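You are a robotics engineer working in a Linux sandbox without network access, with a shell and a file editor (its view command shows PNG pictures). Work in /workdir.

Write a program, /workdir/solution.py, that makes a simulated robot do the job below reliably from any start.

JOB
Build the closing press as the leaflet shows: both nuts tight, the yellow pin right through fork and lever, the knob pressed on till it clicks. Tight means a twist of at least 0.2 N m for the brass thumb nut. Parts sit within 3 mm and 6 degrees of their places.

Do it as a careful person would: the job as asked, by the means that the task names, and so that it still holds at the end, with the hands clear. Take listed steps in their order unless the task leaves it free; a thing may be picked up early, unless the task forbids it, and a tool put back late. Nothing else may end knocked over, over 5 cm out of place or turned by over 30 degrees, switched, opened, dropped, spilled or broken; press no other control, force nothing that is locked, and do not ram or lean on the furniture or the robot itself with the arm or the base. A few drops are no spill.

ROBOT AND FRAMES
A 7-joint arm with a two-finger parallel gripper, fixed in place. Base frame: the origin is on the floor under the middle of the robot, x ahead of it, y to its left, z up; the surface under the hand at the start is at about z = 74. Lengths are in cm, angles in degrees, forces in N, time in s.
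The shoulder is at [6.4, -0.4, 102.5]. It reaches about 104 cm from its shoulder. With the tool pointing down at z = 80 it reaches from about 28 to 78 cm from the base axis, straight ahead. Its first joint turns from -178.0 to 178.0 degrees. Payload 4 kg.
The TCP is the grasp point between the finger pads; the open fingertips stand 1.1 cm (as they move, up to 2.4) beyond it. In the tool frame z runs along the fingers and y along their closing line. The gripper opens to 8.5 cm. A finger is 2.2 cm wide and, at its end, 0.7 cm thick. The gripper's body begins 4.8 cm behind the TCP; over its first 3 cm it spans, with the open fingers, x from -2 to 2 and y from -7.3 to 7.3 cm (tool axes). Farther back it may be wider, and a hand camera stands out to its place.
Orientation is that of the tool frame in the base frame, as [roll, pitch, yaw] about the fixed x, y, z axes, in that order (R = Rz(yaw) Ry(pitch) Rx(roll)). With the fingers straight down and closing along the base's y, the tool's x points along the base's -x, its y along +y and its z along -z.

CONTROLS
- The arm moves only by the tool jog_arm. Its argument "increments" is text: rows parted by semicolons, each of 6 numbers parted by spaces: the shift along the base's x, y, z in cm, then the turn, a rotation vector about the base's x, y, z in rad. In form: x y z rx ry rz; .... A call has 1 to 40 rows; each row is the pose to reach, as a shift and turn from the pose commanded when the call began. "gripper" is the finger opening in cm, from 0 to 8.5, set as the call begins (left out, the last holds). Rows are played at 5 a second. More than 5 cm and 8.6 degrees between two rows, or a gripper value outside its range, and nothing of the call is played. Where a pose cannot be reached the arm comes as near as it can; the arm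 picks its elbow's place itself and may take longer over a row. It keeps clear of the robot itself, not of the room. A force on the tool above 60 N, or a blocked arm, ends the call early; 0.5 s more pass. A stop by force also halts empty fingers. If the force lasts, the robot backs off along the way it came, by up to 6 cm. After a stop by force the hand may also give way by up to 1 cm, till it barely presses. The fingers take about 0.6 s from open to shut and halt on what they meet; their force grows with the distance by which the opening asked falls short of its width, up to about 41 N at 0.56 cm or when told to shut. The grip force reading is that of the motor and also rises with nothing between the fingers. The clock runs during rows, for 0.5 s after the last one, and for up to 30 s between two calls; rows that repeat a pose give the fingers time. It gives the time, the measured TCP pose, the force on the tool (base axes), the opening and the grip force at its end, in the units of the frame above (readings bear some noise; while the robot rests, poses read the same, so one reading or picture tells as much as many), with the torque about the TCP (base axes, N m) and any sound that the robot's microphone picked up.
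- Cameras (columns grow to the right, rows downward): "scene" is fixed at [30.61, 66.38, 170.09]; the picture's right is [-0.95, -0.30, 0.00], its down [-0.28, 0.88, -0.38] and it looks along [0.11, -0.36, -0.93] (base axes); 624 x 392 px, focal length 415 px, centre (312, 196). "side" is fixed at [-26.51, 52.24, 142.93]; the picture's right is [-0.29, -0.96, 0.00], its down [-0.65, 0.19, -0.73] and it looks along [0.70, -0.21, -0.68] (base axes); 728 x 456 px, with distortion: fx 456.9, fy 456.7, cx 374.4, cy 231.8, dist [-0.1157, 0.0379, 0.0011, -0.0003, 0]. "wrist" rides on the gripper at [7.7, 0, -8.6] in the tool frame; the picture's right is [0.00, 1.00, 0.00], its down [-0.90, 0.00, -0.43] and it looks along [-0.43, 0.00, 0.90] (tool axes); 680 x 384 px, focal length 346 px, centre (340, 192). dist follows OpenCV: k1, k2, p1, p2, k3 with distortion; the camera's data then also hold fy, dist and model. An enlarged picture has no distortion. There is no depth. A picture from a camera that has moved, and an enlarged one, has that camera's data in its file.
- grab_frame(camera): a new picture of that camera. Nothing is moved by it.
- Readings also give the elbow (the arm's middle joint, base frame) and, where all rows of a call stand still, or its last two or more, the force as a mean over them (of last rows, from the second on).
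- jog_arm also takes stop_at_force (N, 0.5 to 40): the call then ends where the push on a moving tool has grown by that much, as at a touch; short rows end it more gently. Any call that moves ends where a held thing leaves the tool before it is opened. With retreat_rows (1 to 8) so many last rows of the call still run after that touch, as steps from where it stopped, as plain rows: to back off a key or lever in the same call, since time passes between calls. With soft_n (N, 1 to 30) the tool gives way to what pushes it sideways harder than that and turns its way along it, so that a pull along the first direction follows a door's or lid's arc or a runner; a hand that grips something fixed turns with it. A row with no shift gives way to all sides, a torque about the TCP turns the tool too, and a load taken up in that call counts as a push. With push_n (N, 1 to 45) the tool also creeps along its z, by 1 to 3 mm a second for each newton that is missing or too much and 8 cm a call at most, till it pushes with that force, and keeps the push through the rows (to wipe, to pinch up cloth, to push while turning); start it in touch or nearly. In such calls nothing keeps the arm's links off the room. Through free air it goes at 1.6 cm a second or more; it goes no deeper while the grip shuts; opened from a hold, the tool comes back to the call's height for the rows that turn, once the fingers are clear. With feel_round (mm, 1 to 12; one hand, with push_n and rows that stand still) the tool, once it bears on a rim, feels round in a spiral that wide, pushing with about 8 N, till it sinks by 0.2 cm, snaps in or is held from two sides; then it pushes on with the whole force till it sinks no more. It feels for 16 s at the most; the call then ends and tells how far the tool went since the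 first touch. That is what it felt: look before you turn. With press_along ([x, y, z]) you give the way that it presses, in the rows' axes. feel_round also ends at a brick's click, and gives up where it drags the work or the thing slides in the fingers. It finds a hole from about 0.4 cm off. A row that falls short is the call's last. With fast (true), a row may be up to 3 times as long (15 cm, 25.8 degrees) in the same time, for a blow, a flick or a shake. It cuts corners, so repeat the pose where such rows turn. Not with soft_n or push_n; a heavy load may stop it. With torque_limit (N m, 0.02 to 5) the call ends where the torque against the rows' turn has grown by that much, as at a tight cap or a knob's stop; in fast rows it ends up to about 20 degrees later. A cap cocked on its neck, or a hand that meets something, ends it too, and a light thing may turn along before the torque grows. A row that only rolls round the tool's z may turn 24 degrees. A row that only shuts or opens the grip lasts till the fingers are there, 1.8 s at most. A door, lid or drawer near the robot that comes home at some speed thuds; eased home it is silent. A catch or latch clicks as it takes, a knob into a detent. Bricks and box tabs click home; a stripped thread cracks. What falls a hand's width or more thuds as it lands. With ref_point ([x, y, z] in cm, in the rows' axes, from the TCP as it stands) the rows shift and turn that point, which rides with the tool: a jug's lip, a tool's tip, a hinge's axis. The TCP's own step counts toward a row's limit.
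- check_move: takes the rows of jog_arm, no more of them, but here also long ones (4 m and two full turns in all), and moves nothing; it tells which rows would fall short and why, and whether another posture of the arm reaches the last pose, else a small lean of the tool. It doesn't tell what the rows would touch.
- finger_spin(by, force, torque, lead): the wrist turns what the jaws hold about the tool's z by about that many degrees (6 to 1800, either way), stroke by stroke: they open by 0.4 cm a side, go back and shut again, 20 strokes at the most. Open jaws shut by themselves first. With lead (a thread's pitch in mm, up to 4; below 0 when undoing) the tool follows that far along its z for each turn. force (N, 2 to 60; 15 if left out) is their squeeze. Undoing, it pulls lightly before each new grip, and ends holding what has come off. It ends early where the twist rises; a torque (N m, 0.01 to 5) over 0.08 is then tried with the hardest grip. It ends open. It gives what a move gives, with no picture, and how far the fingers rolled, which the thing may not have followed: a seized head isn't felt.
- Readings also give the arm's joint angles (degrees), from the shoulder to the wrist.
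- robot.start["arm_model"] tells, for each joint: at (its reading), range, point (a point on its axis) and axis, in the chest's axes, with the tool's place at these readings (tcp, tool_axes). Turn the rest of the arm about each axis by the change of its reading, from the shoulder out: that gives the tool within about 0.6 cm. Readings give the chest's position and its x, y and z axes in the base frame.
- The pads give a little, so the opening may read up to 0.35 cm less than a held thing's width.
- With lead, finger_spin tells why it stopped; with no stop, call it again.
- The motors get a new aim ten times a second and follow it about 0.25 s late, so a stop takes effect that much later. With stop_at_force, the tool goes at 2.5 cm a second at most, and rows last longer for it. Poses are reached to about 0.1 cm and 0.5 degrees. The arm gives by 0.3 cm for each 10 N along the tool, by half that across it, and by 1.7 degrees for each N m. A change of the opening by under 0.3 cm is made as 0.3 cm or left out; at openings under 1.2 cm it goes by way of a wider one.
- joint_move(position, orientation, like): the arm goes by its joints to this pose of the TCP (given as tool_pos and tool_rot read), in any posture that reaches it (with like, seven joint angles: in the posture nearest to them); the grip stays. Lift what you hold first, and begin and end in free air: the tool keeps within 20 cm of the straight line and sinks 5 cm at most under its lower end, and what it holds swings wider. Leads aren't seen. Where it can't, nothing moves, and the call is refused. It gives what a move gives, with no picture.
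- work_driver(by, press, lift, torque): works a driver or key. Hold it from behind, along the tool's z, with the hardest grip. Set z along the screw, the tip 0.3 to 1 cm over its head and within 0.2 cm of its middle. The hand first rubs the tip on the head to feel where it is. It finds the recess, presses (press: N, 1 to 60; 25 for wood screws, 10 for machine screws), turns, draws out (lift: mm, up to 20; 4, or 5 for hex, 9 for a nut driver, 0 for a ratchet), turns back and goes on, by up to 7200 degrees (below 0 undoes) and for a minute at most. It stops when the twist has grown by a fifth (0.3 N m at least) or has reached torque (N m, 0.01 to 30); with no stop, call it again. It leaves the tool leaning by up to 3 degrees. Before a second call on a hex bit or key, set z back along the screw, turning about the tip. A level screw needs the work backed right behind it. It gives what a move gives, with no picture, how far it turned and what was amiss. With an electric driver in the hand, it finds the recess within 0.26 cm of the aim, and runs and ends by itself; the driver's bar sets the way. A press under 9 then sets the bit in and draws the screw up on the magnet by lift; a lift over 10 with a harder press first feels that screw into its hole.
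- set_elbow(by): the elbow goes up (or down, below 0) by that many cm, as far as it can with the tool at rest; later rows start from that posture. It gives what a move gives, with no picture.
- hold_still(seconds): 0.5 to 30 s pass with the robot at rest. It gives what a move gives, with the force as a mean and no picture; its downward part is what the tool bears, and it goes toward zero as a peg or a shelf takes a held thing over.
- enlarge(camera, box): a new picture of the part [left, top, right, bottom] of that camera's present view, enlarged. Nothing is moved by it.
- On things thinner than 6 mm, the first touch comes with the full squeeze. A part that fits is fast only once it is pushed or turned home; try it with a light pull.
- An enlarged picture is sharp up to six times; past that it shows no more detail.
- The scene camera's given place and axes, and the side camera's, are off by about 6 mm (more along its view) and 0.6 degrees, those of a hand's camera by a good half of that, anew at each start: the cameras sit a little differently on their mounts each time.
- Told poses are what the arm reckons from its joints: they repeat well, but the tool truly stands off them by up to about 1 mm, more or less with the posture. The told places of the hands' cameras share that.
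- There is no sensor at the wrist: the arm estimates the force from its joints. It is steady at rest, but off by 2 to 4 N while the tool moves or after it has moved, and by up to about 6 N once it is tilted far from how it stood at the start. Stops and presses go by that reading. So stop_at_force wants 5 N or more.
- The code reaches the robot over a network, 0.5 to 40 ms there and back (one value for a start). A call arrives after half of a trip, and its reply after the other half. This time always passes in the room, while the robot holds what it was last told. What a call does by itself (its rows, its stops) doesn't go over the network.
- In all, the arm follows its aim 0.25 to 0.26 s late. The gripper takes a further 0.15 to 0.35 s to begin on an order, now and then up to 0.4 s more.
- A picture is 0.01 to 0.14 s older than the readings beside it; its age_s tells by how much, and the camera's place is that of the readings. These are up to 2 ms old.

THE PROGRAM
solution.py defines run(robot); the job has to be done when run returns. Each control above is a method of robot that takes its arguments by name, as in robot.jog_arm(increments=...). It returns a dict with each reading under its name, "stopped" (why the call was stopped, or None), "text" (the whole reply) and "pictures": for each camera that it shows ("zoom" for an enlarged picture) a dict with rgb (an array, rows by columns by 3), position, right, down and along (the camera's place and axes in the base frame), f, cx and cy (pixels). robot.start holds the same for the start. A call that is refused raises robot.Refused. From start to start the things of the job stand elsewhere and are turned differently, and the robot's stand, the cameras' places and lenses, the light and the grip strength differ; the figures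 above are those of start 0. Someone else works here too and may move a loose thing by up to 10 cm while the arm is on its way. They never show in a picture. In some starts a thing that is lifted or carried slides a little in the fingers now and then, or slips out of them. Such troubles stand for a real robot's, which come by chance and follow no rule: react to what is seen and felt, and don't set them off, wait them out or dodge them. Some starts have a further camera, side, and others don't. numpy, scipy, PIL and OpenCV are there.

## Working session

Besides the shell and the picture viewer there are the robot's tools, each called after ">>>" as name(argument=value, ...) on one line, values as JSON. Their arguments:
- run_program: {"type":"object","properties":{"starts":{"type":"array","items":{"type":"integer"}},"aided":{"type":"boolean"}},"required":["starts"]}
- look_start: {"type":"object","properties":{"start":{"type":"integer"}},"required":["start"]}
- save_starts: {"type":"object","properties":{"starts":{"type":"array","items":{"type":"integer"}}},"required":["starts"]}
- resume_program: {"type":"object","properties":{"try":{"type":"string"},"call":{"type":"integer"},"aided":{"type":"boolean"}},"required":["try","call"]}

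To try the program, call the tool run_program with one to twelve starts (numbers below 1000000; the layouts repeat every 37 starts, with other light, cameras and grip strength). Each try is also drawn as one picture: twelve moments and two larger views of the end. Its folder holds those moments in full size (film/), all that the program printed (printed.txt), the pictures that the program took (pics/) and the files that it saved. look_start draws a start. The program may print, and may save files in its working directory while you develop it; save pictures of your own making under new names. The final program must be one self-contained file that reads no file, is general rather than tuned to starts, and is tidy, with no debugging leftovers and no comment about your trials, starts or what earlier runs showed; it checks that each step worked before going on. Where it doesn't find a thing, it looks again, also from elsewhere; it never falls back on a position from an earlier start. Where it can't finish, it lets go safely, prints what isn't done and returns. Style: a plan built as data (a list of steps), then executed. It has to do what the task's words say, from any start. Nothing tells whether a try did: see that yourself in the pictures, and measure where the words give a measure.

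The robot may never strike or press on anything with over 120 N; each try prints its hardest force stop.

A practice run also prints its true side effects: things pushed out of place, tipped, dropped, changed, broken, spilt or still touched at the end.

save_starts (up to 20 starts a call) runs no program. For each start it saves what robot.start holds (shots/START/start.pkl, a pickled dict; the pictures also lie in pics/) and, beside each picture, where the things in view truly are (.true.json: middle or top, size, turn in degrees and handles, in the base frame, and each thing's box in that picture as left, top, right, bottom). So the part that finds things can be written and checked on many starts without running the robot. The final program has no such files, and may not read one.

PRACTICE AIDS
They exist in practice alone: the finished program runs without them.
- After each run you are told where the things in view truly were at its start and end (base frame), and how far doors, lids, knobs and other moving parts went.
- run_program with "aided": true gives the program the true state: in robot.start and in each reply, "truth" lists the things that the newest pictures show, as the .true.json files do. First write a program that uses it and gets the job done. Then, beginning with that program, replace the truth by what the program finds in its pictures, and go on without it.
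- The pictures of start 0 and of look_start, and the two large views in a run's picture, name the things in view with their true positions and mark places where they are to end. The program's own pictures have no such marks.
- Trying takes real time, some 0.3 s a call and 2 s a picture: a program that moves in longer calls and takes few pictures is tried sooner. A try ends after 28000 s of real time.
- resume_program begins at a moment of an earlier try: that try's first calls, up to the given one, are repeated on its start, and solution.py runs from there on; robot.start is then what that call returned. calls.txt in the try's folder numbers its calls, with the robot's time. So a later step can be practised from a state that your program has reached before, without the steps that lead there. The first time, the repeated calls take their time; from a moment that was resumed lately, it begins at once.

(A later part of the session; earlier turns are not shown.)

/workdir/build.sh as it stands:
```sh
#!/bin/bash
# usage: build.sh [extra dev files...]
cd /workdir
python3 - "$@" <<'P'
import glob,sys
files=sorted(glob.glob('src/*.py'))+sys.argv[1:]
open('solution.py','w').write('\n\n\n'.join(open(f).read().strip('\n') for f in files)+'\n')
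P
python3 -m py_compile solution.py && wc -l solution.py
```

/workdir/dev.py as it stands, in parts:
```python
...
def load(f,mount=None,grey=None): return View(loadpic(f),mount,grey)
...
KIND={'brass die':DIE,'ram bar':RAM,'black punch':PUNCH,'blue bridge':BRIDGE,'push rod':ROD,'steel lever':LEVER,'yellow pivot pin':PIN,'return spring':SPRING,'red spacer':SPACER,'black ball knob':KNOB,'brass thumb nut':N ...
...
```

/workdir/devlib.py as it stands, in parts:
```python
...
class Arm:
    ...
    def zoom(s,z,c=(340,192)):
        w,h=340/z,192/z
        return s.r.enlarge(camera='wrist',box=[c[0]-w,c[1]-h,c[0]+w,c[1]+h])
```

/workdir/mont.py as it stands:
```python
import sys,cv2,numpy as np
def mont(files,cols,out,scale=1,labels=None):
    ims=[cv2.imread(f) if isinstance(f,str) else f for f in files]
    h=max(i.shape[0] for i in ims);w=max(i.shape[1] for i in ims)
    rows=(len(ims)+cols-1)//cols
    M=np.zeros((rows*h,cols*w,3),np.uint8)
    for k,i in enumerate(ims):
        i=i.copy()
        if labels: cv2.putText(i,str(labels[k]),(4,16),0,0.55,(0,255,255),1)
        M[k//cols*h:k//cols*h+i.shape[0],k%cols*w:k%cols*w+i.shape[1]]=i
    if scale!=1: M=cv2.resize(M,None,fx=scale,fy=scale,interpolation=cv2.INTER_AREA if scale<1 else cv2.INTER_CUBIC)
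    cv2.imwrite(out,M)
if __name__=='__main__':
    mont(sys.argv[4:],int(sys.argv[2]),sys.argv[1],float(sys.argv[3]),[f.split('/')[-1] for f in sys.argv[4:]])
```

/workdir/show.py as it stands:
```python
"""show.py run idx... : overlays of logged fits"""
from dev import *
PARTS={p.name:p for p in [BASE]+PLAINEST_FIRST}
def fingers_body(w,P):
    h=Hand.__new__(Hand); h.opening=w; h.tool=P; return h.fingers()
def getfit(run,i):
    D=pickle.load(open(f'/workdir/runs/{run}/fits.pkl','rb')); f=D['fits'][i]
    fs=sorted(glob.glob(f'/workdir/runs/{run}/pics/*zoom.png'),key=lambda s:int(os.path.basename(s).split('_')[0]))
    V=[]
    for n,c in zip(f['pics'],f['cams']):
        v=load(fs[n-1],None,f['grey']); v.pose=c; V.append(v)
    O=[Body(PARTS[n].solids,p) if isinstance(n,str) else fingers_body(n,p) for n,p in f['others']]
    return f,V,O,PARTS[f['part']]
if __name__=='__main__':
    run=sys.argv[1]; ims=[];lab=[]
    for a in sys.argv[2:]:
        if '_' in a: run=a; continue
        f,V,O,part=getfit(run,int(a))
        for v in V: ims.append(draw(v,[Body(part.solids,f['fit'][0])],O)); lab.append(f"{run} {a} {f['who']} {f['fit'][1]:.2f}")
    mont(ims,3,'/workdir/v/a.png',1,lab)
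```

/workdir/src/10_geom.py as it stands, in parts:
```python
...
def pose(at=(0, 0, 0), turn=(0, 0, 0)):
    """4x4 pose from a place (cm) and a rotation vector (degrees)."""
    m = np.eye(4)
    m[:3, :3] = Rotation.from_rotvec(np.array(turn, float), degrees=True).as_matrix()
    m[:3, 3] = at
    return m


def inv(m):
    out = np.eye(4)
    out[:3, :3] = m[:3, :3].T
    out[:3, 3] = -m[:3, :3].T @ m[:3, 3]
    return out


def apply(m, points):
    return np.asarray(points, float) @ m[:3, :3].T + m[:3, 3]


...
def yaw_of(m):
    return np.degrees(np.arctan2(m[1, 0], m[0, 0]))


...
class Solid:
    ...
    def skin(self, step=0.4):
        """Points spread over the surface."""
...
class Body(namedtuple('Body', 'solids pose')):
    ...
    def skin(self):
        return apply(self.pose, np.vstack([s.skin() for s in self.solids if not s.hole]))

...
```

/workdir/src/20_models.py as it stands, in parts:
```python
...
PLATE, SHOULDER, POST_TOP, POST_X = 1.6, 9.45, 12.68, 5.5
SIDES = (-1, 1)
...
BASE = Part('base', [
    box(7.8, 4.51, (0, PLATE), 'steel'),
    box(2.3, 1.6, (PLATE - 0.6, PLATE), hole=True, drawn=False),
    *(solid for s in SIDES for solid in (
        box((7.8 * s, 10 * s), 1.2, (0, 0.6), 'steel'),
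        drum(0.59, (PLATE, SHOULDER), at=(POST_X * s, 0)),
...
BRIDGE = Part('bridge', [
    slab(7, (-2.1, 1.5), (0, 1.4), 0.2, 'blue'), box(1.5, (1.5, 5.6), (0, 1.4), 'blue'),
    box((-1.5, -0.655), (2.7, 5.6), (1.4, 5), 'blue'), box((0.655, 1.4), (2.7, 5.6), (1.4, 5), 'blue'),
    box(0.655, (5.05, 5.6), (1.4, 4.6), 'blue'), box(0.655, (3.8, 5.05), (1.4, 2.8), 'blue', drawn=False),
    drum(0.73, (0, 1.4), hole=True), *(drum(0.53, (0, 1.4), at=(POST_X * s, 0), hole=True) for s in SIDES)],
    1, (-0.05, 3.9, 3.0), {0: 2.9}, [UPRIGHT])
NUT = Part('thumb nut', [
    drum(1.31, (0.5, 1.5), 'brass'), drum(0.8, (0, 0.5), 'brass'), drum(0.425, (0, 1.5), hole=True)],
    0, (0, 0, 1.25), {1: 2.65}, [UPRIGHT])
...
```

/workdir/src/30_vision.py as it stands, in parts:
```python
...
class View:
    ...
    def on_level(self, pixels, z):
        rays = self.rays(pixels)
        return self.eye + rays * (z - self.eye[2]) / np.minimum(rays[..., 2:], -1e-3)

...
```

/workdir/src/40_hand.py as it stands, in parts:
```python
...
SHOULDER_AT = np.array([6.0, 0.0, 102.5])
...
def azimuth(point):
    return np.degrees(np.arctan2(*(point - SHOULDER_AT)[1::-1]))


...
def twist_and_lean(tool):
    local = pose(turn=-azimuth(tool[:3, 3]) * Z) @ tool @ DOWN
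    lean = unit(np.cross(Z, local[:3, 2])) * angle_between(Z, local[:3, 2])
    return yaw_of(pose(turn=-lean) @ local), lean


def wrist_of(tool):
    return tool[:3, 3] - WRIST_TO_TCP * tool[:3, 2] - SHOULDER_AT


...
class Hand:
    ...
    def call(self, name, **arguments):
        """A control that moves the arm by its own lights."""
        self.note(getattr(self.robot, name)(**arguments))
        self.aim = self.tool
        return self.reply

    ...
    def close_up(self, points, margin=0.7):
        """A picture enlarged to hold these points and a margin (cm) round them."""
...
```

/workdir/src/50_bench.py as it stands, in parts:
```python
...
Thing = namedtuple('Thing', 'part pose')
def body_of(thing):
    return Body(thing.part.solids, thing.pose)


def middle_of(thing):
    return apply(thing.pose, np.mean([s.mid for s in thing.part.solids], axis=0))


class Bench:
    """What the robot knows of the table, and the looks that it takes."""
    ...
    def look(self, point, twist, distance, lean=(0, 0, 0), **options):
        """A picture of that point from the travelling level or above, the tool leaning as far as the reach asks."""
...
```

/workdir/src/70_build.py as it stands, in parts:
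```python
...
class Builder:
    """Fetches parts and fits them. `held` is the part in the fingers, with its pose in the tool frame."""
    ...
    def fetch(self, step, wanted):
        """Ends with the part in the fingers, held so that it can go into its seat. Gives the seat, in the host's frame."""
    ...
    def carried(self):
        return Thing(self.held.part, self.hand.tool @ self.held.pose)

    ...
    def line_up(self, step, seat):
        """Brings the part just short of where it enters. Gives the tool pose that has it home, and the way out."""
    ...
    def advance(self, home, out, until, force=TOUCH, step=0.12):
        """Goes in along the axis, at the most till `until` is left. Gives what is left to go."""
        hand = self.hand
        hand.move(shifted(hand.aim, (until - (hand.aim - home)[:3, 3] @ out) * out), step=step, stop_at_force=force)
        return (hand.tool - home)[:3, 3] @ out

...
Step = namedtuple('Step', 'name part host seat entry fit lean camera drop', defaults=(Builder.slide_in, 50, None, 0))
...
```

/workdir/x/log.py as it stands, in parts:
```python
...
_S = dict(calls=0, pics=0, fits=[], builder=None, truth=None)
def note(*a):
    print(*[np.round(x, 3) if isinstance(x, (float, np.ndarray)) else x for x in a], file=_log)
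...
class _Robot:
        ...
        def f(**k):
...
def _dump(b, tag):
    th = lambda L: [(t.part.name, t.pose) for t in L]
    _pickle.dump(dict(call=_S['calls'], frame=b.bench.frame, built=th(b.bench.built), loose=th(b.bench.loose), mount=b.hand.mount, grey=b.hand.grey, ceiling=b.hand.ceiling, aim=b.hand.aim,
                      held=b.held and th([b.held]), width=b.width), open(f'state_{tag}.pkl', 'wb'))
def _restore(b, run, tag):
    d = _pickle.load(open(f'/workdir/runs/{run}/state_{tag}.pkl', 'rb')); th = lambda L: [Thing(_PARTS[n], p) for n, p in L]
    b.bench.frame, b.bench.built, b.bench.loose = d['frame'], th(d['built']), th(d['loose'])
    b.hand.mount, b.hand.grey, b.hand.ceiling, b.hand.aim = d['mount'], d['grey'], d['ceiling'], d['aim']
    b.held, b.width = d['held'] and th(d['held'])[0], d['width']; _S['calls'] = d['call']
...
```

```bash
cd /workdir && cat > lg.sh <<'E'
#!/bin/bash
# lg.sh RUN [width]: the log without the routine moves
grep -v "#.* line_up<\|let_go<\|travel<look\|#.* take<fetch\|grip<take\|^DONE" /workdir/runs/$1/log.txt | sed 's/<do_step//g; s/stop_at_force/saf/; s/; the commanded pose is now the measured one//; s/<genexpr>/held/; s/  */ /g' | cut -c1-${2:-210}
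E
./lg.sh 018_start7 150 | grep "STEP\|left\|#\|inspect\|TROUB" | head -70; echo; ./lg.sh 018_start0 150 | sed -n '/STEP 7/,$p' | head -40
```

```text
 #1 t3 travel<unfold<find_base<set_up {'gripper': 8.5} p[52.0, 1.11, 114.01] F[-1.0, -0.8, -0.2] w8.52 q3=119 q7=82 
 #2 t10 joint_move unfold<find_base<set_up {'position': [51.99, 1.09, 114.0]} p[51.98, 1.11, 113.98] F[-0.1, -0.8, 1.3] w8.52 q3=5 q7=102 
STEP 0 die into the pocket call 44
 #64 t110 advance<work_in<slide_in {'saf': 7} p[46.21, 47.16, 78.28] F[2.4, -2.9, -0.3] w3.0 q3=-19 q7=69 
left -0.109
 fit8 inspect base score 0.92 n581 d[-0.1 0.03 -0.04] r[0. 0. 0.] 
 fit9 inspect base score 0.89 n583 d[ 0.02 -0.09 0.01] r[ 0. 0. -0.] 
 fit10 inspect die score 0.91 n236 d[-0. 0.01 -0.06] r[0.6 0.1 0.2] truth-fit [ 0.06 0.01 -0.04] tilt 0 yaw -45.0
STEP 1 left spring call 71
 #90 t153 advance<work_in<slide_in {'saf': 7} p[42.25, 50.76, 87.51] F[1.8, 1.2, 0.7] w1.68 q3=15 q7=15 
 #91 t162 advance<work_in<slide_in {'saf': 7} p[42.23, 50.78, 82.75] F[0.4, 0.5, -0.4] w1.68 q3=14 q7=16 
 #92 t163 advance<work_in<slide_in {'saf': 7} p[42.24, 50.77, 82.35] F[0.8, 0.4, 1.0] w1.68 q3=14 q7=16 
left 1.395
 fit18 inspect base score 0.92 n531 d[-0.14 0. -0.09] r[0. 0. 0.] 
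 fit19 inspect base score 0.91 n414 d[ 0.03 -0.11 0.02] r[ 0. 0. -0.] 
 fit20 inspect spring score 0.81 n171 d[ 0.02 -0.05 0.14] r[0.2 0.1 0. ] truth-fit [ 0.03 -0.02 -0.29] tilt 0 yaw -9.0
STEP 2 right spring call 99
 #119 t211 advance<work_in<slide_in {'saf': 7} p[50.14, 43.24, 87.52] F[1.4, -1.3, 0.7] w1.8 q3=-3 q7=-1 
 #120 t220 advance<work_in<slide_in {'saf': 7} p[50.15, 43.23, 82.73] F[-0.1, 0.7, -1.4] w1.8 q3=-3 q7=-1 
 #121 t221 advance<work_in<slide_in {'saf': 7} p[50.16, 43.23, 82.35] F[1.3, 0.5, 0.6] w1.8 q3=-3 q7=-1 
left 1.381
 fit28 inspect base score 0.93 n384 d[-0.09 -0.03 0.01] r[0. 0. 0.] 
 fit29 inspect base score 0.87 n483 d[ 0.08 -0.13 -0.03] r[0. 0. 0.] 
 fit30 inspect spring score 0.87 n170 d[-0.02 -0.04 0.19] r[-0.2 0. 0. ] truth-fit [ 0.09 -0.04 -0.34] tilt 0 yaw 78.0
STEP 3 ram bar onto the posts call 127
 #148 t265 advance<work_in<slide_in {'saf': 7} p[46.24, 47.15, 84.91] F[0.2, -0.3, -1.0] w3.0 q3=-6 q7=83 
 #149 t270 advance<work_in<slide_in {'saf': 7} p[46.25, 47.16, 82.84] F[-0.1, -0.7, 1.8] w3.0 q3=-4 q7=83 
left 0.065
 fit38 inspect base score 0.94 n330 d[-0.12 0.03 -0.08] r[ 0. 0. -0.] 
 fit39 inspect base score 0.92 n473 d[ 0.03 -0.1 0.04] r[ 0. 0. -0.] 
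 fit40 inspect ram bar score 0.90 n722 d[0.02 0.02 0.03] r[ 0.3 -0.5 0.2] truth-fit [ 0.04 0.01 -0.13] tilt 0 yaw 135.0
STEP 4 punch into the ram bar call 156
 #175 t309 advance<work_in<slide_in {'saf': 7} p[46.22, 47.01, 84.21] F[0.3, 0.5, 0.2] w2.01 q3=10 q7=2 
left 0.18
 fit48 inspect ram bar score 0.94 n343 d[-0.11 0.02 -0.01] r[ 0. 0. -0.] truth-fit [ 0.17 0. -0.1 ] tilt 0 yaw 135.0
 fit49 inspect ram bar score 0.88 n332 d[ 0.03 -0.08 0.01] r[0. 0. 0.] truth-fit [ 0.03 0.1 -0.11] tilt 0 yaw 135.0
 fit50 inspect punch score 0.89 n160 d[-0.01 0.05 -0.05] r[-0.1 0.2 0. ] truth-fit [ 0.07 -0.03 -0.05] tilt 0 yaw 77.0
STEP 5 left spacer call 182
 #202 t353 advance<work_in<slide_in {'saf': 7} p[42.34, 50.98, 85.23] F[0.0, -0.4, 0.1] w2.49 q3=4 q7=-8 
 #203 t355 advance<work_in<slide_in {'saf': 7} p[42.39, 51.0, 84.45] F[-0.1, 0.1, 1.9] w2.49 q3=4 q7=-8 
left 0.034
 fit58 inspect base score 0.92 n366 d[-0.12 -0.02 -0.05] r[ 0. 0. -0.] 
 fit59 inspect base score 0.83 n204 d[ 0.06 -0.03 -0.09] r[0. 0. 0.1] 
 fit60 inspect spacer score 0.95 n322 d[0.01 0.04 0.03] r[ 0.8 -0.1 0. ] truth-fit [ 0.03 -0.01 -0.18] tilt 0 yaw -27.0
STEP 6 right spacer call 210
 #230 t403 advance<work_in<slide_in {'saf': 7} p[50.12, 43.2, 85.14] F[0.4, 0.3, 0.7] w2.52 q3=20 q7=11 
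 #231 t405 advance<work_in<slide_in {'saf': 7} p[50.16, 43.22, 84.35] F[0.7, -0.8, 2.9] w2.52 q3=20 q7=11 
left -0.056
 fit68 inspect base score 0.94 n160 d[-0.1 0.03 -0.09] r[0. 0. 0.1] 
 fit69 inspect base score 0.93 n388 d[ 0.02 -0.08 0.03] r[ 0. 0. -0.] 
 fit70 inspect spacer score 0.95 n321 d[0.04 0.01 0.03] r[ 0.2 -0.7 -0. ] truth-fit [ 0.03 0. -0.18] tilt 0 yaw -132.0
STEP 7 bridge onto the posts call 238
 #258 t450 advance<work_in<slide_in {'saf': 7} p[49.06, 50.0, 88.19] F[0.1, -0.1, 0.6] w2.88 q3=-11 q7=-9 
left -0.013
 fit78 inspect base score 0.78 n234 d[-0.09 -0.04 0.01] r[0. 0. 0.] 
 fit79 inspect base score 0.96 n244 d[ 0.05 -0.15 -0.01] r[0. 0. 0.] 
 fit80 inspect bridge score 0.90 n933 d[ 0.06 0.07 -0.01] r[-0.3 0.2 -0.1] truth-fit [-0.04 -0.09 -0.09] tilt 0 yaw -45.0

STEP 7 bridge onto the posts call 234
 fit71 examine bridge score 0.88 n1302 d[ 0.1 -0.09 0.02] r[ 0. 0. -0.5] truth-fit [-0.19 -0.08 -0.08] tilt 0 yaw 46.0
 grip cost 18 pick [112. 0. -0.] place [-5. -0. 0.] r 59.836 6059 cpu 0.008
 fit72 take bridge score 0.83 n372 d[-0.1 0.01 0. ] r[ 0. 0. -0.2] truth-fit [-0.08 -0.08 -0.08] tilt 0 yaw 46.0
 fit73 held bridge score 0.80 n229 d[ 0. -0.03 0.01] r[-0.7 0. 0.2] inhand err [ 0.03 -0.05 0.07] at [-2.11 -0.03 2.1 ] tilt 0
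 fit74 held bridge score 0.80 n229 d[-0.02 -0.02 0.05] r[-0.6 -0.1 0.3] inhand err [ 0.06 -0.05 0.04] at [-2.11 -0.03 2.1 ] tilt 0
 fit75 held bridge score 0.87 n228 d[0. 0.01 0. ] r[ 0.1 0. -0.1] inhand err [-0.05 -0.04 0.14] at [-2.19 -0.01 2.17] tilt 0
 fit76 held bridge score 0.87 n227 d[-0.02 0.01 0.05] r[ 0.3 -0. -0.1] inhand err [-0.02 -0.04 0.1 ] at [-2.19 -0.01 2.17] tilt 0
 fit77 sight_host base score 0.98 n260 d[-0.02 -0. 0. ] r[ 0. 0. -0.] 
 #255 t447 advance<work_in<slide_in {'saf': 7} p[42.08, 42.8, 88.22] F[0.0, -2.1, 1.3] w2.93 q3=-6 q7=-8 
left 0.027
TROUBLE the arm did not get through (stopped in row 15: the arm was blocked (arm near the robot's body))
 #259 t455 grip<recover {'gripper': 8.5} p[30.18, 41.83, 97.18] F[2.3, -3.4, -0.6] w8.51 q3=14 q7=-121 {'stops so far': 1}
TROUBLE the bridge is not to be seen
 #313 t535 grip<recover {'gripper': 8.5} p[14.41, 44.98, 106.27] F[2.7, 1.6, 0.8] w8.51 q3=17 q7=-71 {'stops so far': 1}
TROUBLE the bridge is not to be seen
 #363 t612 grip<recover {'gripper': 8.5} p[14.39, 44.95, 106.2] F[3.7, 0.3, -1.7] w8.51 q3=8 q7=-74 {'stops so far': 1}
TROUBLE the bridge is not to be seen
 #413 t689 grip<recover {'gripper': 8.5} p[14.39, 44.98, 106.22] F[2.3, 2.9, 0.4] w8.51 q3=12 q7=-73 {'stops so far': 1}
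TROUBLE gave up
```

```bash
cd /workdir && grep -n "^ *#25[6-9]" runs/018_start0/log.txt | cut -c1-220; python3 - <<'E'
from dev import *
d=pickle.load(open('runs/018_start0/state_7.pkl','rb'))
class Hd: pass
h=Hd(); h.ceiling=d['ceiling']; 
def tr(t,**k): print('goal',t[:3,3],twist_and_lean(t),'wrist',wrist_of(t),np.linalg.norm(wrist_of(t)))
h.travel=tr; h.lift_elbow=lambda:0; h.picture=lambda b:0
b=Bench(h); th=Thing(BRIDGE,d['frame']@pose(9.6*Z))
for s in SIDES: b.look(middle_of(th),-70,26,30*s*X-28*Y)
E
cat > x/t5.py <<'E'
def run(robot):
    b = Builder(_Robot(robot)); _restore(b, '018_start7', 8); h = b.hand
    step = Step('nut', NUT, BASE, pose((-POST_X, 0, 10.85)), 1.83, lean=1)
    seat = b.fetch(step, [NUT, NUT])
    home, out = b.line_up(step, seat)
    note('left', b.advance(home, out, 1.0))
    _dump(b, 'nut'); note('call', _S['calls'])
    def nut():
        h.close_up(body_of(b.carried()).skin())
        t = min((t for t in _S['truth'] if t['name'] == 'brass thumb nut'), key=lambda t: np.linalg.norm(t['centre'] - h.tool[:3, 3]))
        note(apply(inv(b.bench.frame), t['centre']), t, 'left', (h.tool - home)[:3, 3] @ out)
    nut()
    for by in (360, 360, 720):
        r = h.call('finger_spin', by=by, lead=1.25, torque=0.35)
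        note(r['text'].split('chest axes')[1][50:], r['moment']); nut()
    _pickle.dump(dict(fits=_S['fits'], frame=b.bench.frame, mount=b.hand.mount), open('fits.pkl', 'wb'))
E
./build.sh x/log.py x/t5.py; tail -1 runs/018_start7/log.txt
```

```text
192:  #256 t448  grip<let_go<slide_in<do_step {'gripper': 3.93} p[42.1, 42.75, 88.08] F[0.1, -0.5, 0.7] w3.95 q3=-7 q7=-7  
193:  #257 t449  let_go<slide_in<do_step  p[42.09, 42.79, 90.56] F[0.5, -0.6, -0.8] w3.95 q3=-7 q7=-7  
194:  #258 t453  travel<look<inspect<do_step {'gripper': 8.5} p[30.15, 41.81, 97.19] F[2.5, -3.5, -0.4] w8.51 q3=14 q7=-122 stopped in row 15: the arm was blocked (arm near the robot's body); the commanded pose is now th
196:  #259 t455  grip<recover<do_step<do_step {'gripper': 8.5} p[30.18, 41.83, 97.18] F[2.3, -3.4, -0.6] w8.51 q3=14 q7=-121  {'stops so far': 1}
goal [29.162 41.566 97.096] (np.float64(-80.9339000049058), array([-34.766, -21.801,   0.   ])) wrist [ 2.869 40.516 17.941] 44.40315712508729
goal [41.122 31.109 98.293] (np.float64(-61.59515299949193), array([ 33.77 , -23.314,   0.   ])) wrist [37.567 10.937 19.139] 43.557039036361274
1347 solution.py
DONE 7 call 264
```

>>> resume_program(try="018_start7", call=264, aided=true)

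```text
start 7: the program ran to its end; ended at 614 s after 27 calls; force stops 0; side effects: none; picture: runs/019_start7/film.png
truly, at the start (base frame, cm): brass die middle [40.7, 34.3, 75.1], turned -128.0 degrees; ram bar middle [23.6, 38.2, 74.7], turned 138.0 degrees; black punch middle [46.0, 61.9, 75.9], turned 89.0 degrees; blue bridge middle [53.2, 25.0, 76.5], turned -42.0 degrees; push rod middle [60.5, 44.3, 75.9], turned 8.0 degrees; steel lever middle [22.1, 48.9, 75.4], turned -132.0 degrees; yellow pivot pin middle [65.7, 33.7, 74.6], turned 174.0 degrees; return spring middle [32.4, 39.6, 76.2], turned 95.0 degrees; red spacer middle [30.3, 46.9, 75.0], turned -11.0 degrees; return spring middle [42.6, 65.9, 76.2], turned -6.0 degrees; red spacer middle [34.0, 32.9, 75.0], turned -131.0 degrees; black ball knob middle [28.3, 58.3, 75.3], turned -63.0 degrees; brass thumb nut middle [34.3, 61.9, 74.7], turned 163.0 degrees; brass thumb nut middle [38.5, 41.3, 74.7], turned -37.0 degrees
truly, at the end (base frame, cm): brass die middle [46.3, 47.1, 75.9], turned -45.0 degrees; ram bar middle [46.3, 47.1, 80.8], turned 135.0 degrees; black punch middle [46.3, 47.1, 80.6], turned 77.0 degrees; blue bridge middle [47.5, 48.3, 86.1], turned -45.0 degrees; push rod middle [60.5, 44.3, 75.9], turned 8.0 degrees; steel lever middle [22.1, 48.9, 75.4], turned -132.0 degrees; yellow pivot pin middle [65.7, 33.7, 74.6], turned 174.0 degrees; return spring middle [50.2, 43.1, 77.8], turned 78.0 degrees; red spacer middle [42.4, 51.0, 82.5], turned -27.0 degrees; return spring middle [42.4, 50.9, 77.8], turned -9.0 degrees; red spacer middle [50.2, 43.2, 82.5], turned -132.0 degrees; black ball knob middle [28.3, 58.3, 75.3], turned -63.0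 degrees; brass thumb nut middle [42.4, 50.9, 86.0], turned 153.0 degrees; brass thumb nut middle [38.5, 41.3, 74.7], turned -37.0 degrees; pin rack middle [61.2, 36.4, 75.1], turned -45.0 degrees; leaflet middle [67.9, 62.2, 87.3], turned -52.0 degrees
```

```bash
cd /workdir && ./lg.sh 019_start7 420; python3 show.py 019_start7 1 2 4 >/dev/null; python3 - <<'E'
import glob,cv2
from mont import mont
fs=sorted(glob.glob('runs/019_start7/pics/*zoom.png'))
a=cv2.imread('v/a.png')
mont([a[:,:680],a[:,680:1360],a[:,1360:]]+fs[-3:],3,'v/a.png')
E
```

```text
 fit0 examine thumb nut score 0.94 n257 d[ 0.01 -0.06 -0.07] r[0. 0. 0.] truth-fit [ 0.07 0. -0.08] tilt 0 yaw 163.0
 grip cost 24 pick [-5. -0. 0.] place [-10. -0. 0.] r 68.029 10817 cpu 0.152
 fit1 take thumb nut score 0.81 n342 d[-0.01 -0.02 0. ] r[0. 0. 0.] truth-fit [ 0.08 0.03 -0.08] tilt 0 yaw 163.0
 fit2 held thumb nut score 0.87 n336 d[-0.08 0. -0. ] r[0.4 0.1 0. ] inhand err [0.07 0.01 0. ] at [-0.02 0.01 2.04] tilt 1
 fit3 held thumb nut score 0.85 n334 d[-0.1 -0. 0.03] r[ 0.9 -0.1 0. ] inhand err [ 0.09 0.01 -0.03] at [-0.02 0.01 2.04] tilt 1
 fit4 held thumb nut score 0.82 n335 d[ 0. -0.01 0. ] r[-0. 0. 0.] inhand err [0.05 0.11 0.03] at [-0.03 0.1 2.07] tilt 0
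 fit5 held thumb nut score 0.85 n332 d[ 0.01 -0.01 0. ] r[-0.1 0.3 0.1] inhand err [0.05 0.12 0.03] at [-0.03 0.1 2.07] tilt 0
 fit6 sight_host base score 0.95 n208 d[0.01 0.03 0. ] r[0. 0. 0.] 
 #284 t489 advance<<module> {'saf': 7} p[42.42, 51.05, 88.76] F[0.7, 0.2, 1.0] w2.64 q3=11 q7=-5 
left 1.017
call 284
[-5.42 0.12 12.6 ] {'name': 'brass thumb nut', 'centre': [42.5, 51.0, 86.7], 'size': [2.7, 2.6, 1.5], 'yaw': 148.0, 'tilt': 0, 'foot_top_z': [86.0, 87.5]} left 1.017
 #286 t521 finger_spin <module><_run_code<_run_module_as_main {'by': 360, 'lead': 1.25, 'torque': 0.35} p[42.29, 50.93, 88.44] F[0.8, -0.8, -1.0] w3.99 q3=2 q7=-10 {'fingers rolled': 360.0, 'strokes': 4}
0]]
fingers rolled: 360.0
strokes: 4 [0.09, 0.06, -0.07]
[-5.42 -0.02 12.3 ] {'name': 'brass thumb nut', 'centre': [42.4, 50.9, 86.4], 'size': [2.7, 2.6, 1.5], 'yaw': 152.0, 'tilt': 0, 'foot_top_z': [85.6, 87.1]} left 0.697
 #288 t554 finger_spin <module><_run_code<_run_module_as_main {'by': 360, 'lead': 1.25, 'torque': 0.35} p[42.37, 50.98, 88.33] F[0.4, -0.2, -0.7] w3.93 q3=-3 q7=-12 {'fingers rolled': 360.0, 'strokes': 4}
0]]
fingers rolled: 360.0
strokes: 4 [0.04, 0.04, -0.04]
[-5.42 -0.02 12.2 ] {'name': 'brass thumb nut', 'centre': [42.4, 50.9, 86.3], 'size': [2.7, 2.6, 1.5], 'yaw': 153.0, 'tilt': 0, 'foot_top_z': [85.5, 87.0]} left 0.587
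 #290 t614 finger_spin <module><_run_code<_run_module_as_main {'by': 720, 'lead': 1.25, 'torque': 0.35} p[42.33, 51.0, 88.02] F[0.3, -0.7, -0.9] w3.93 q3=-6 q7=-14 {'fingers rolled': 720.0, 'strokes': 6}
0]]
fingers rolled: 720.0
strokes: 6 [0.18, 0.04, -0.16]
[-5.42 -0.02 11.9 ] {'name': 'brass thumb nut', 'centre': [42.4, 50.9, 86.0], 'size': [2.7, 2.6, 1.5], 'yaw': 153.0, 'tilt': 0, 'foot_top_z': [85.3, 86.8]} left 0.277
```

View /workdir/v/a.png

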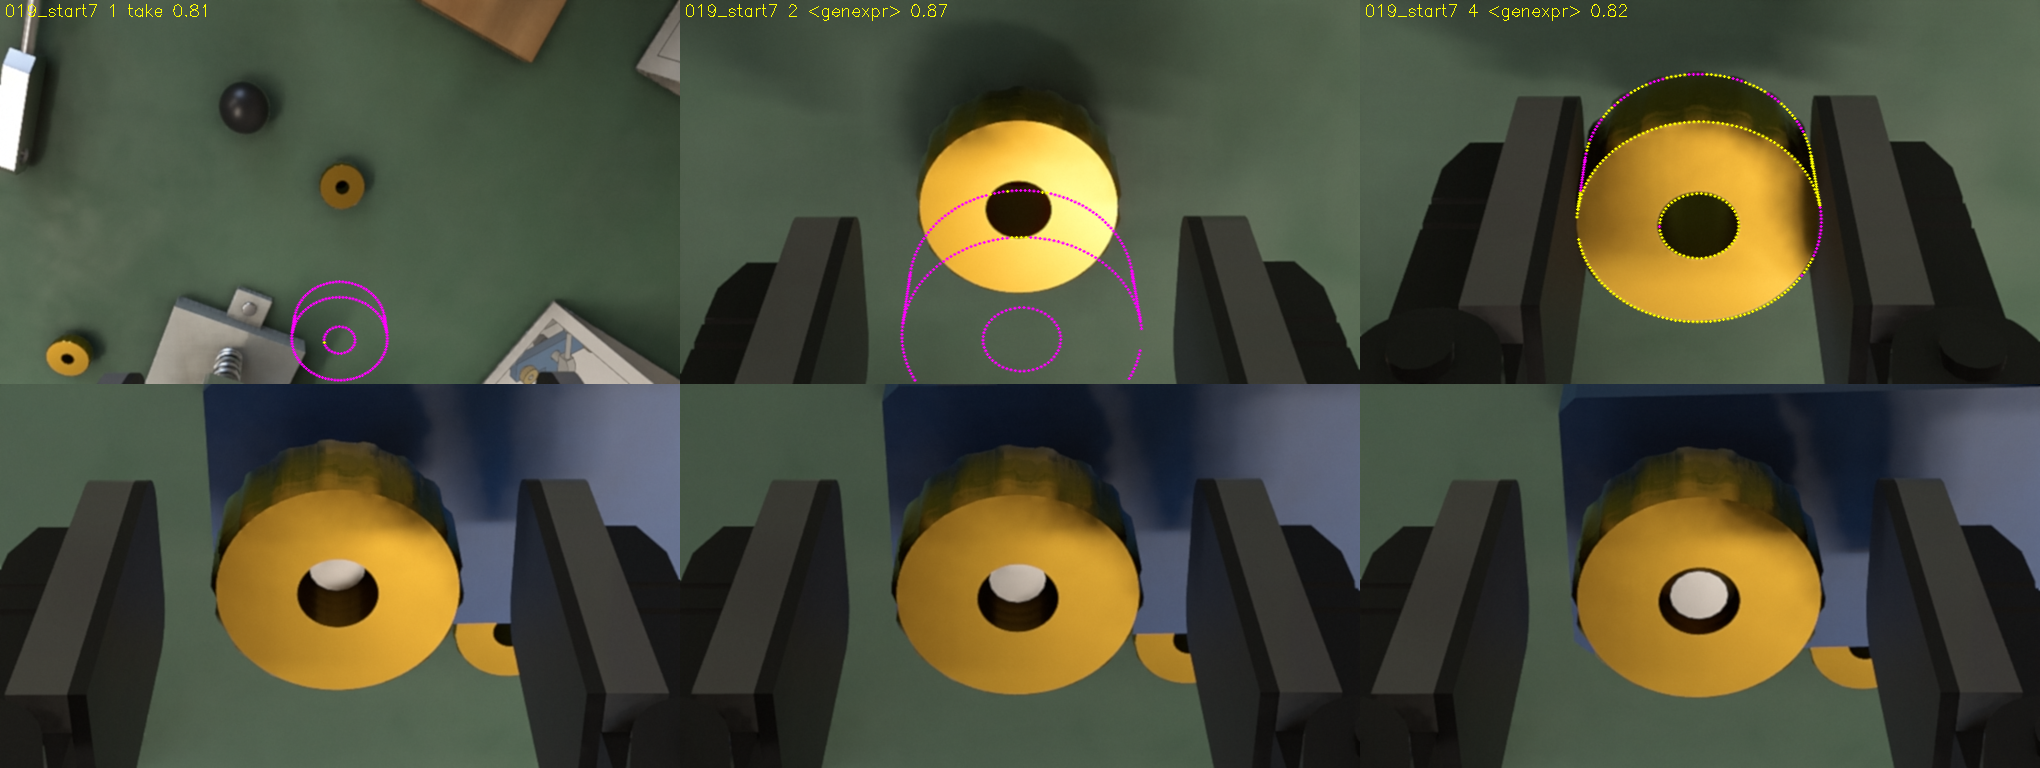

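```bash
cd /workdir && ls runs/019_start7/pics | head -4; sed -i 's/v=load(fs\[n-1\],None/v=load(fs[n-1+(len(fs)-D.get("pics",len(fs)))],None/' show.py; sed -i 's/_pickle.dump(dict(fits=_S\[.fits.\], frame/_pickle.dump(dict(pics=_S["pics"], fits=_S["fits"], frame/' x/log.py
cat > x/t6.py <<'E'
def run(robot):
    print(robot.start['text'])
    robot.grab_frame(camera='scene')
    for inc in ('-1 0 0 0 0 0','1 0 0 0 0 0','0 0 3 0 0 0','0 0 0 0 0 0.1', '0 0 0 0 0 -0.1'):
        print(robot.check_move(increments=inc)['text'][:200])
E
./build.sh x/log.py x/t6.py
```

```text
303_zoom.json
303_zoom.png
306_zoom.json
306_zoom.png
1336 solution.py
```

>>> resume_program(try="018_start0", call=258)

```text
start 0: the program ran to its end; ended at 453 s after 6 calls; force stops 0; side effects: none; picture: runs/020_start0/film.png
truly, at the start (base frame, cm): brass die middle [33.8, 35.0, 75.1], turned 61.0 degrees; ram bar middle [28.3, 57.6, 74.7], turned -45.0 degrees; black punch middle [47.1, 48.0, 75.9], turned 39.0 degrees; blue bridge middle [61.9, 23.2, 76.5], turned 46.0 degrees; push rod middle [44.6, 20.3, 75.9], turned 92.0 degrees; steel lever middle [10.0, 35.3, 75.4], turned -135.0 degrees; yellow pivot pin middle [44.8, 29.4, 74.6], turned 29.0 degrees; return spring middle [45.9, 42.5, 76.2], turned -8.0 degrees; red spacer middle [18.9, 41.8, 75.0], turned -44.0 degrees; return spring middle [52.6, 42.4, 76.2], turned 40.0 degrees; red spacer middle [10.0, 42.8, 75.0], turned 32.0 degrees; black ball knob middle [29.6, 27.4, 75.3], turned -114.0 degrees; brass thumb nut middle [15.9, 51.8, 74.7], turned 32.0 degrees; brass thumb nut middle [28.6, 39.2, 74.7], turned 34.0 degrees; pin rack middle [54.1, 29.3, 75.1], turned -45.0 degrees
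truly, at the end (base frame, cm): brass die middle [39.2, 40.0, 75.9], turned 135.0 degrees; ram bar middle [39.3, 40.0, 80.8], turned -45.0 degrees; black punch middle [39.3, 40.0, 80.6], turned 36.0 degrees; blue bridge middle [40.6, 41.2, 86.1], turned -45.0 degrees; push rod middle [44.6, 20.3, 75.9], turned 92.0 degrees; steel lever middle [10.0, 35.3, 75.4], turned -135.0 degrees; yellow pivot pin middle [44.8, 29.4, 74.6], turned 29.0 degrees; return spring middle [43.1, 36.1, 77.8], turned 11.0 degrees; red spacer middle [35.4, 43.9, 82.5], turned -73.0 degrees; return spring middle [35.4, 43.9, 77.8], turned 50.0 degrees; red spacer middle [43.2, 36.1, 82.5], turned -12.0 degrees; black ball knob middle [29.6, 27.4, 75.3], turned -114.0 degrees; brass thumb nut middle [15.9, 51.8, 74.7], turned 32.0 degrees; brass thumb nut middle [28.6, 39.2, 74.7], turned 34.0 degrees; grey outlet spout middle [13.9, 63.1, 78.3], turned -45.0 degrees; pin rack middle [54.1, 29.3, 75.1], turned -45.0 degrees
time_s: 453.3
tool_pos: [30.15, 41.81, 97.18]
tool_rot: [-167.1, -35.8, -18.9]
wrist_force: [2.5, -3.5, -0.4]
moment: [0.59, 0.4, 0.41]
width: 8.51
grasp_force: 0.0
joint angles: [93.1, 23.4, 14.3, 105.3, 41.5, 51.2, -121.6]
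elbow: [5.71, 16.9, 141.01]
joints allow a turn about the tool's z of: [20.0, -310.0]
chest position: [0.01, -0.01, 102.47]
chest axes: [[1.0, 0.0, 0.0], [0.0, 1.0, 0.0001], [0.0, -0.0001, 1.0]]
stops so far: 1
stopped in row 15: the arm was blocked (arm near the robot's body); the commanded pose is now the measured one
every row is in reach
every row is in reach
every row is in reach
every row is in reach
every row is in reach
```

```bash
cd /workdir && ls runs/020_start0/film runs/020_start0/pics | head -30; python3 - <<'E'
import glob
from mont import mont
fs=sorted(glob.glob('runs/020_start0/film/*'))
mont([fs[-1],fs[-2]]+sorted(glob.glob('runs/020_start0/pics/*scene.png'))[-1:],3,'v/a.png',0.7)
E
```

```text
runs/020_start0/film:
00_0s.png
01_27s.png
02_46s.png
03_75s.png
04_103s.png
05_128s.png
06_166s.png
07_201s.png
08_258s.png
09_322s.png
10_385s.png
11_453s.png

runs/020_start0/pics:
298_scene.json
298_scene.png
```

View /workdir/v/a.png

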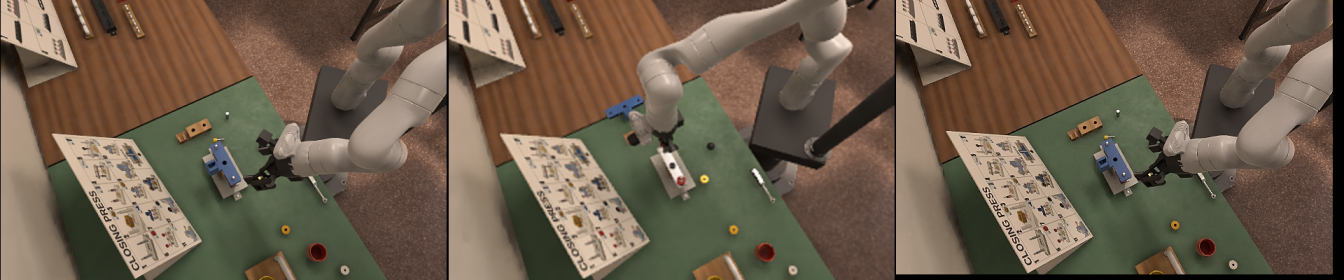

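```bash
cd /workdir && python3 - <<'E'
import glob
from mont import mont
fs=[glob.glob(f'shots/{s}/pics/*scene.png')[0] for s in (0,3,7,8,13,20)]+[f for s in range(37) for f in glob.glob(f'shots/{s}/pics/*side.png')][:3]
mont(fs,3,'v/a.png',0.9,[f.split('/')[1] for f in fs])
E
```

```text
(no output)
```

View /workdir/v/a.png

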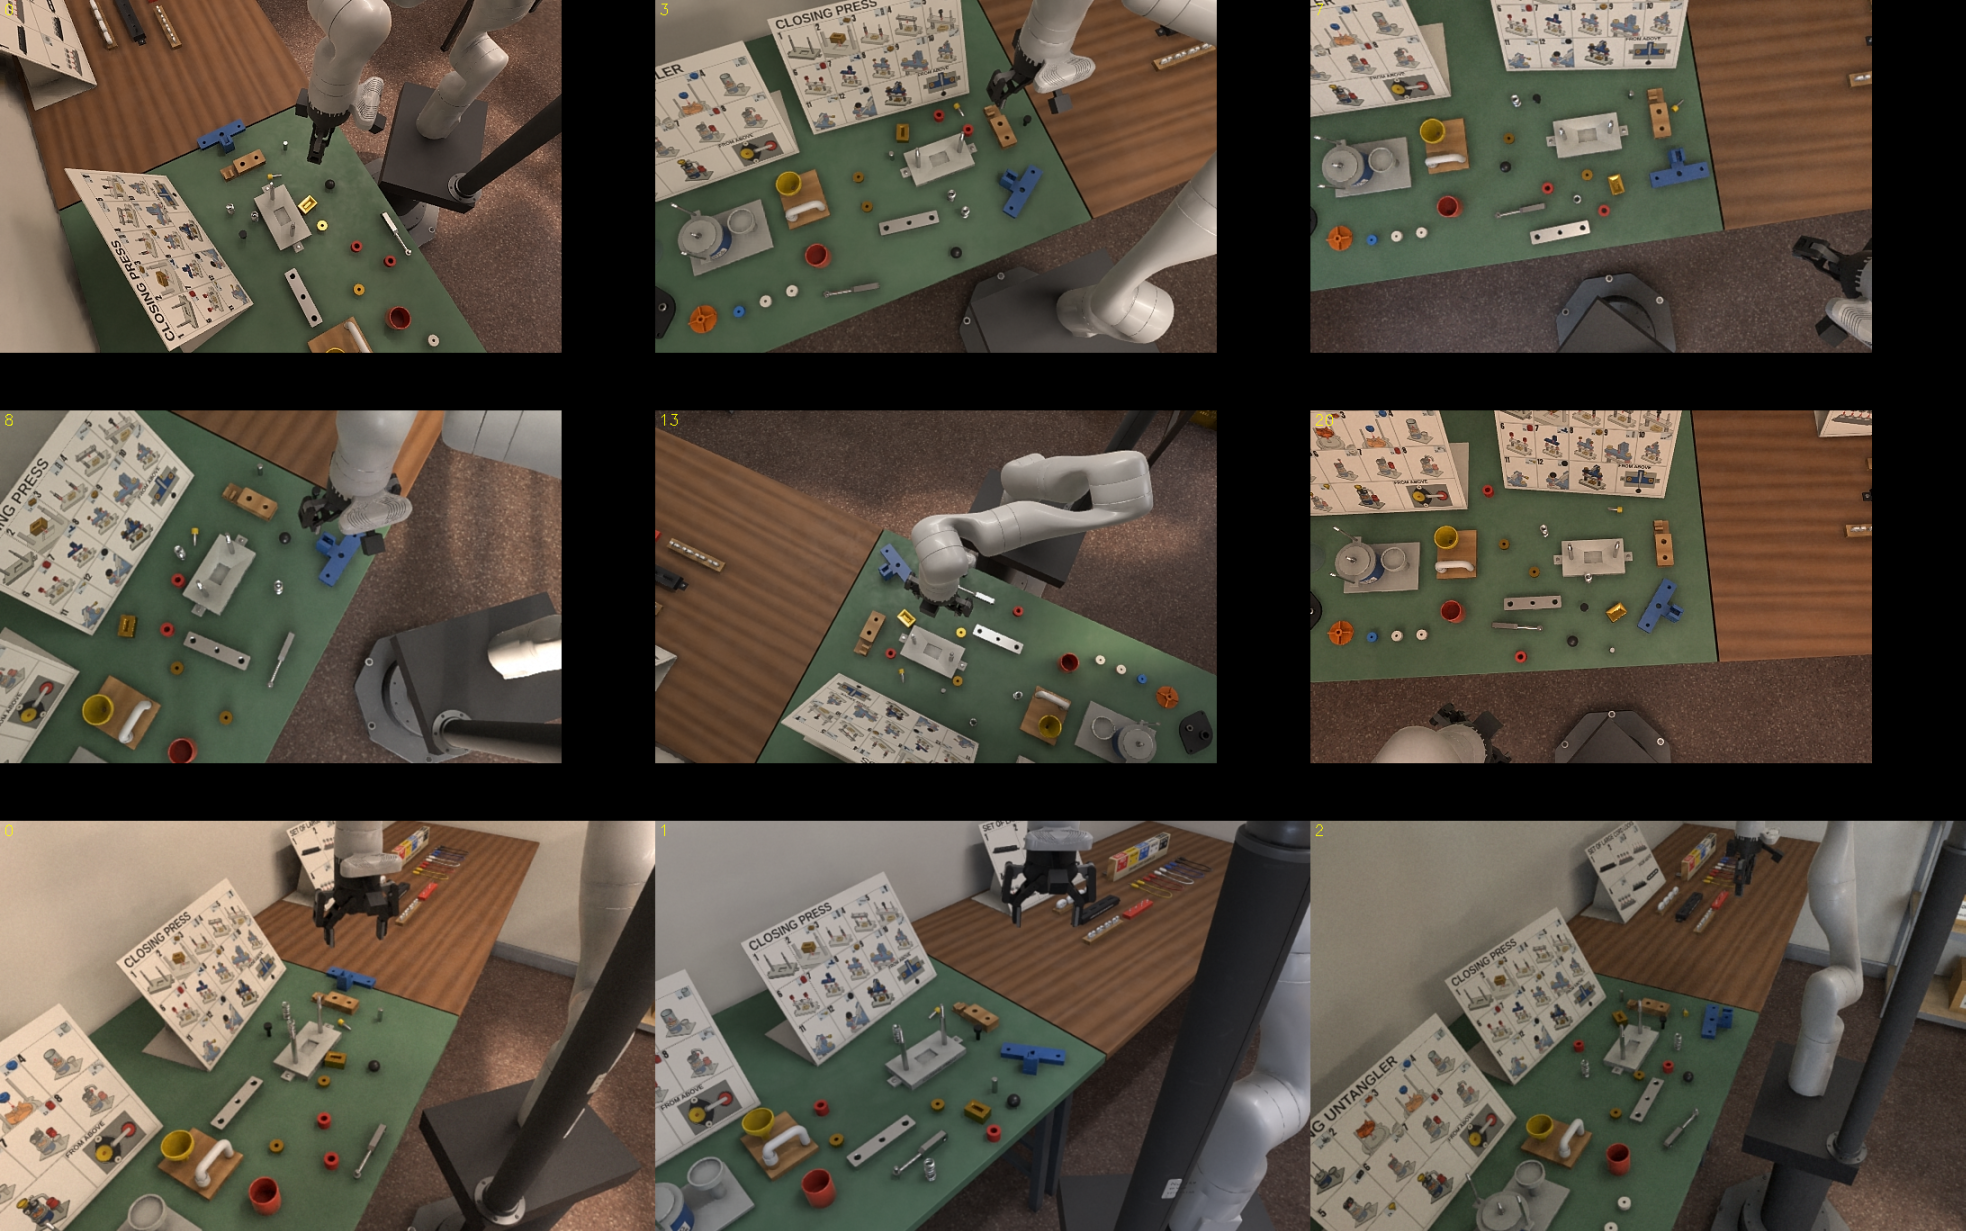

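```bash
cd /workdir && python3 - <<'E'
from dev import *
for s,px in ((0,(459/0.9,186/0.9)),(8,(452/0.9,(732-410)/0.9))):
    v=load(glob.glob(f'shots/{s}/pics/*scene.png')[0]); print(v.on_level(np.array([px]),74.2))
L=pickle.load(open('layouts.pkl','rb'))
for s,(B,T) in sorted(L.items()):
    A=[(round(azimuth(np.array(t['centre']))),round(np.linalg.norm((np.array(t['centre'])-SHOULDER_AT)[:2])),KIND[t['name']].name) for t in T if t['name'] in KIND]
    print(s,'base',round(azimuth(B[:3,3])),round(np.linalg.norm((B[:3,3]-SHOULDER_AT)[:2])),round(yaw_of(B)),'az',min(A),max(A),'r',min(A,key=lambda a:a[1]),max(A,key=lambda a:a[1]))
E
```

```text
[[-5.198 17.313 74.2  ]]
[[-5.347 17.605 74.2  ]]
0 base 51 52 -45 az (23, 61, 'bridge') (85, 43, 'spacer') r (84, 36, 'lever') (49, 63, 'punch')
1 base 50 61 -45 az (31, 46, 'bridge') (76, 45, 'spring') r (59, 38, 'spacer') (39, 73, 'pin')
2 base 6 45 -90 az (-27, 31, 'bridge') (48, 35, 'lever') r (20, 29, 'knob') (10, 59, 'spacer')
3 base 20 48 -90 az (-11, 47, 'punch') (63, 51, 'lever') r (43, 30, 'knob') (37, 60, 'thumb nut')
4 base 61 53 -45 az (35, 36, 'bridge') (87, 56, 'ram bar') r (71, 35, 'lever') (76, 67, 'spacer')
6 base 48 62 -45 az (28, 70, 'punch') (73, 51, 'ram bar') r (38, 40, 'knob') (65, 72, 'spacer')
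8 base 59 64 -44 az (33, 54, 'punch') (86, 60, 'thumb nut') r (43, 42, 'bridge') (70, 80, 'die')
9 base 49 56 -46 az (30, 71, 'pin') (75, 60, 'spring') r (37, 33, 'die') (30, 71, 'pin')
10 base 50 57 -45 az (27, 39, 'bridge') (83, 47, 'ram bar') r (61, 36, 'knob') (65, 82, 'spacer')
11 base 0 45 -90 az (-36, 34, 'bridge') (47, 33, 'ram bar') r (5, 25, 'lever') (-25, 57, 'die')
12 base 44 56 -45 az (23, 47, 'bridge') (75, 45, 'lever') r (36, 34, 'spacer') (44, 69, 'push rod')
13 base -5 46 -90 az (-42, 38, 'bridge') (27, 27, 'spacer') r (-16, 22, 'punch') (13, 59, 'spring')
14 base 54 64 -44 az (31, 61, 'die') (82, 49, 'spring') r (51, 42, 'knob') (67, 75, 'ram bar')
15 base 55 52 -45 az (35, 65, 'push rod') (86, 46, 'lever') r (61, 30, 'spacer') (72, 70, 'thumb nut')
16 base 10 62 -90 az (-9, 46, 'bridge') (41, 50, 'die') r (-9, 46, 'bridge') (29, 82, 'spring')
17 base 54 51 -46 az (24, 44, 'push rod') (78, 39, 'lever') r (36, 35, 'bridge') (70, 68, 'spring')
18 base 59 55 -44 az (42, 62, 'pin') (97, 48, 'spacer') r (47, 32, 'bridge') (74, 84, 'spacer')
19 base 51 52 -44 az (23, 55, 'pin') (80, 41, 'lever') r (54, 28, 'die') (63, 63, 'thumb nut')
20 base 54 62 -45 az (36, 48, 'bridge') (82, 47, 'spacer') r (55, 39, 'push rod') (69, 89, 'spacer')
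21 base 66 56 -45 az (38, 51, 'punch') (98, 52, 'ram bar') r (63, 30, 'knob') (68, 70, 'die')
22 base 46 61 -45 az (28, 77, 'pin') (72, 60, 'spacer') r (49, 40, 'knob') (28, 77, 'pin')
24 base -44 46 -135 az (-72, 32, 'bridge') (4, 38, 'thumb nut') r (-72, 32, 'bridge') (-43, 61, 'punch')
26 base 53 63 -45 az (28, 43, 'bridge') (79, 59, 'thumb nut') r (46, 40, 'knob') (33, 81, 'pin')
27 base 20 48 -90 az (-11, 36, 'punch') (54, 42, 'lever') r (14, 32, 'bridge') (38, 65, 'thumb nut')
28 base 49 62 -45 az (28, 69, 'die') (72, 59, 'spacer') r (69, 42, 'spacer') (59, 71, 'ram bar')
29 base 60 58 -45 az (36, 58, 'punch') (92, 60, 'thumb nut') r (66, 38, 'knob') (76, 77, 'spacer')
30 base 55 57 -45 az (32, 48, 'pin') (89, 45, 'spacer') r (39, 34, 'knob') (69, 70, 'spacer')
31 base 44 61 -46 az (26, 51, 'bridge') (70, 61, 'ram bar') r (37, 41, 'punch') (36, 76, 'pin')
32 base 49 52 -45 az (19, 33, 'bridge') (84, 47, 'ram bar') r (69, 31, 'spacer') (71, 70, 'spring')
34 base 1 46 -90 az (-33, 29, 'bridge') (43, 41, 'die') r (33, 28, 'lever') (21, 57, 'spacer')
35 base 56 53 -45 az (30, 44, 'push rod') (87, 54, 'spring') r (34, 35, 'bridge') (74, 73, 'spacer')
36 base 60 59 -46 az (33, 44, 'bridge') (85, 54, 'lever') r (65, 34, 'die') (79, 72, 'thumb nut')
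```

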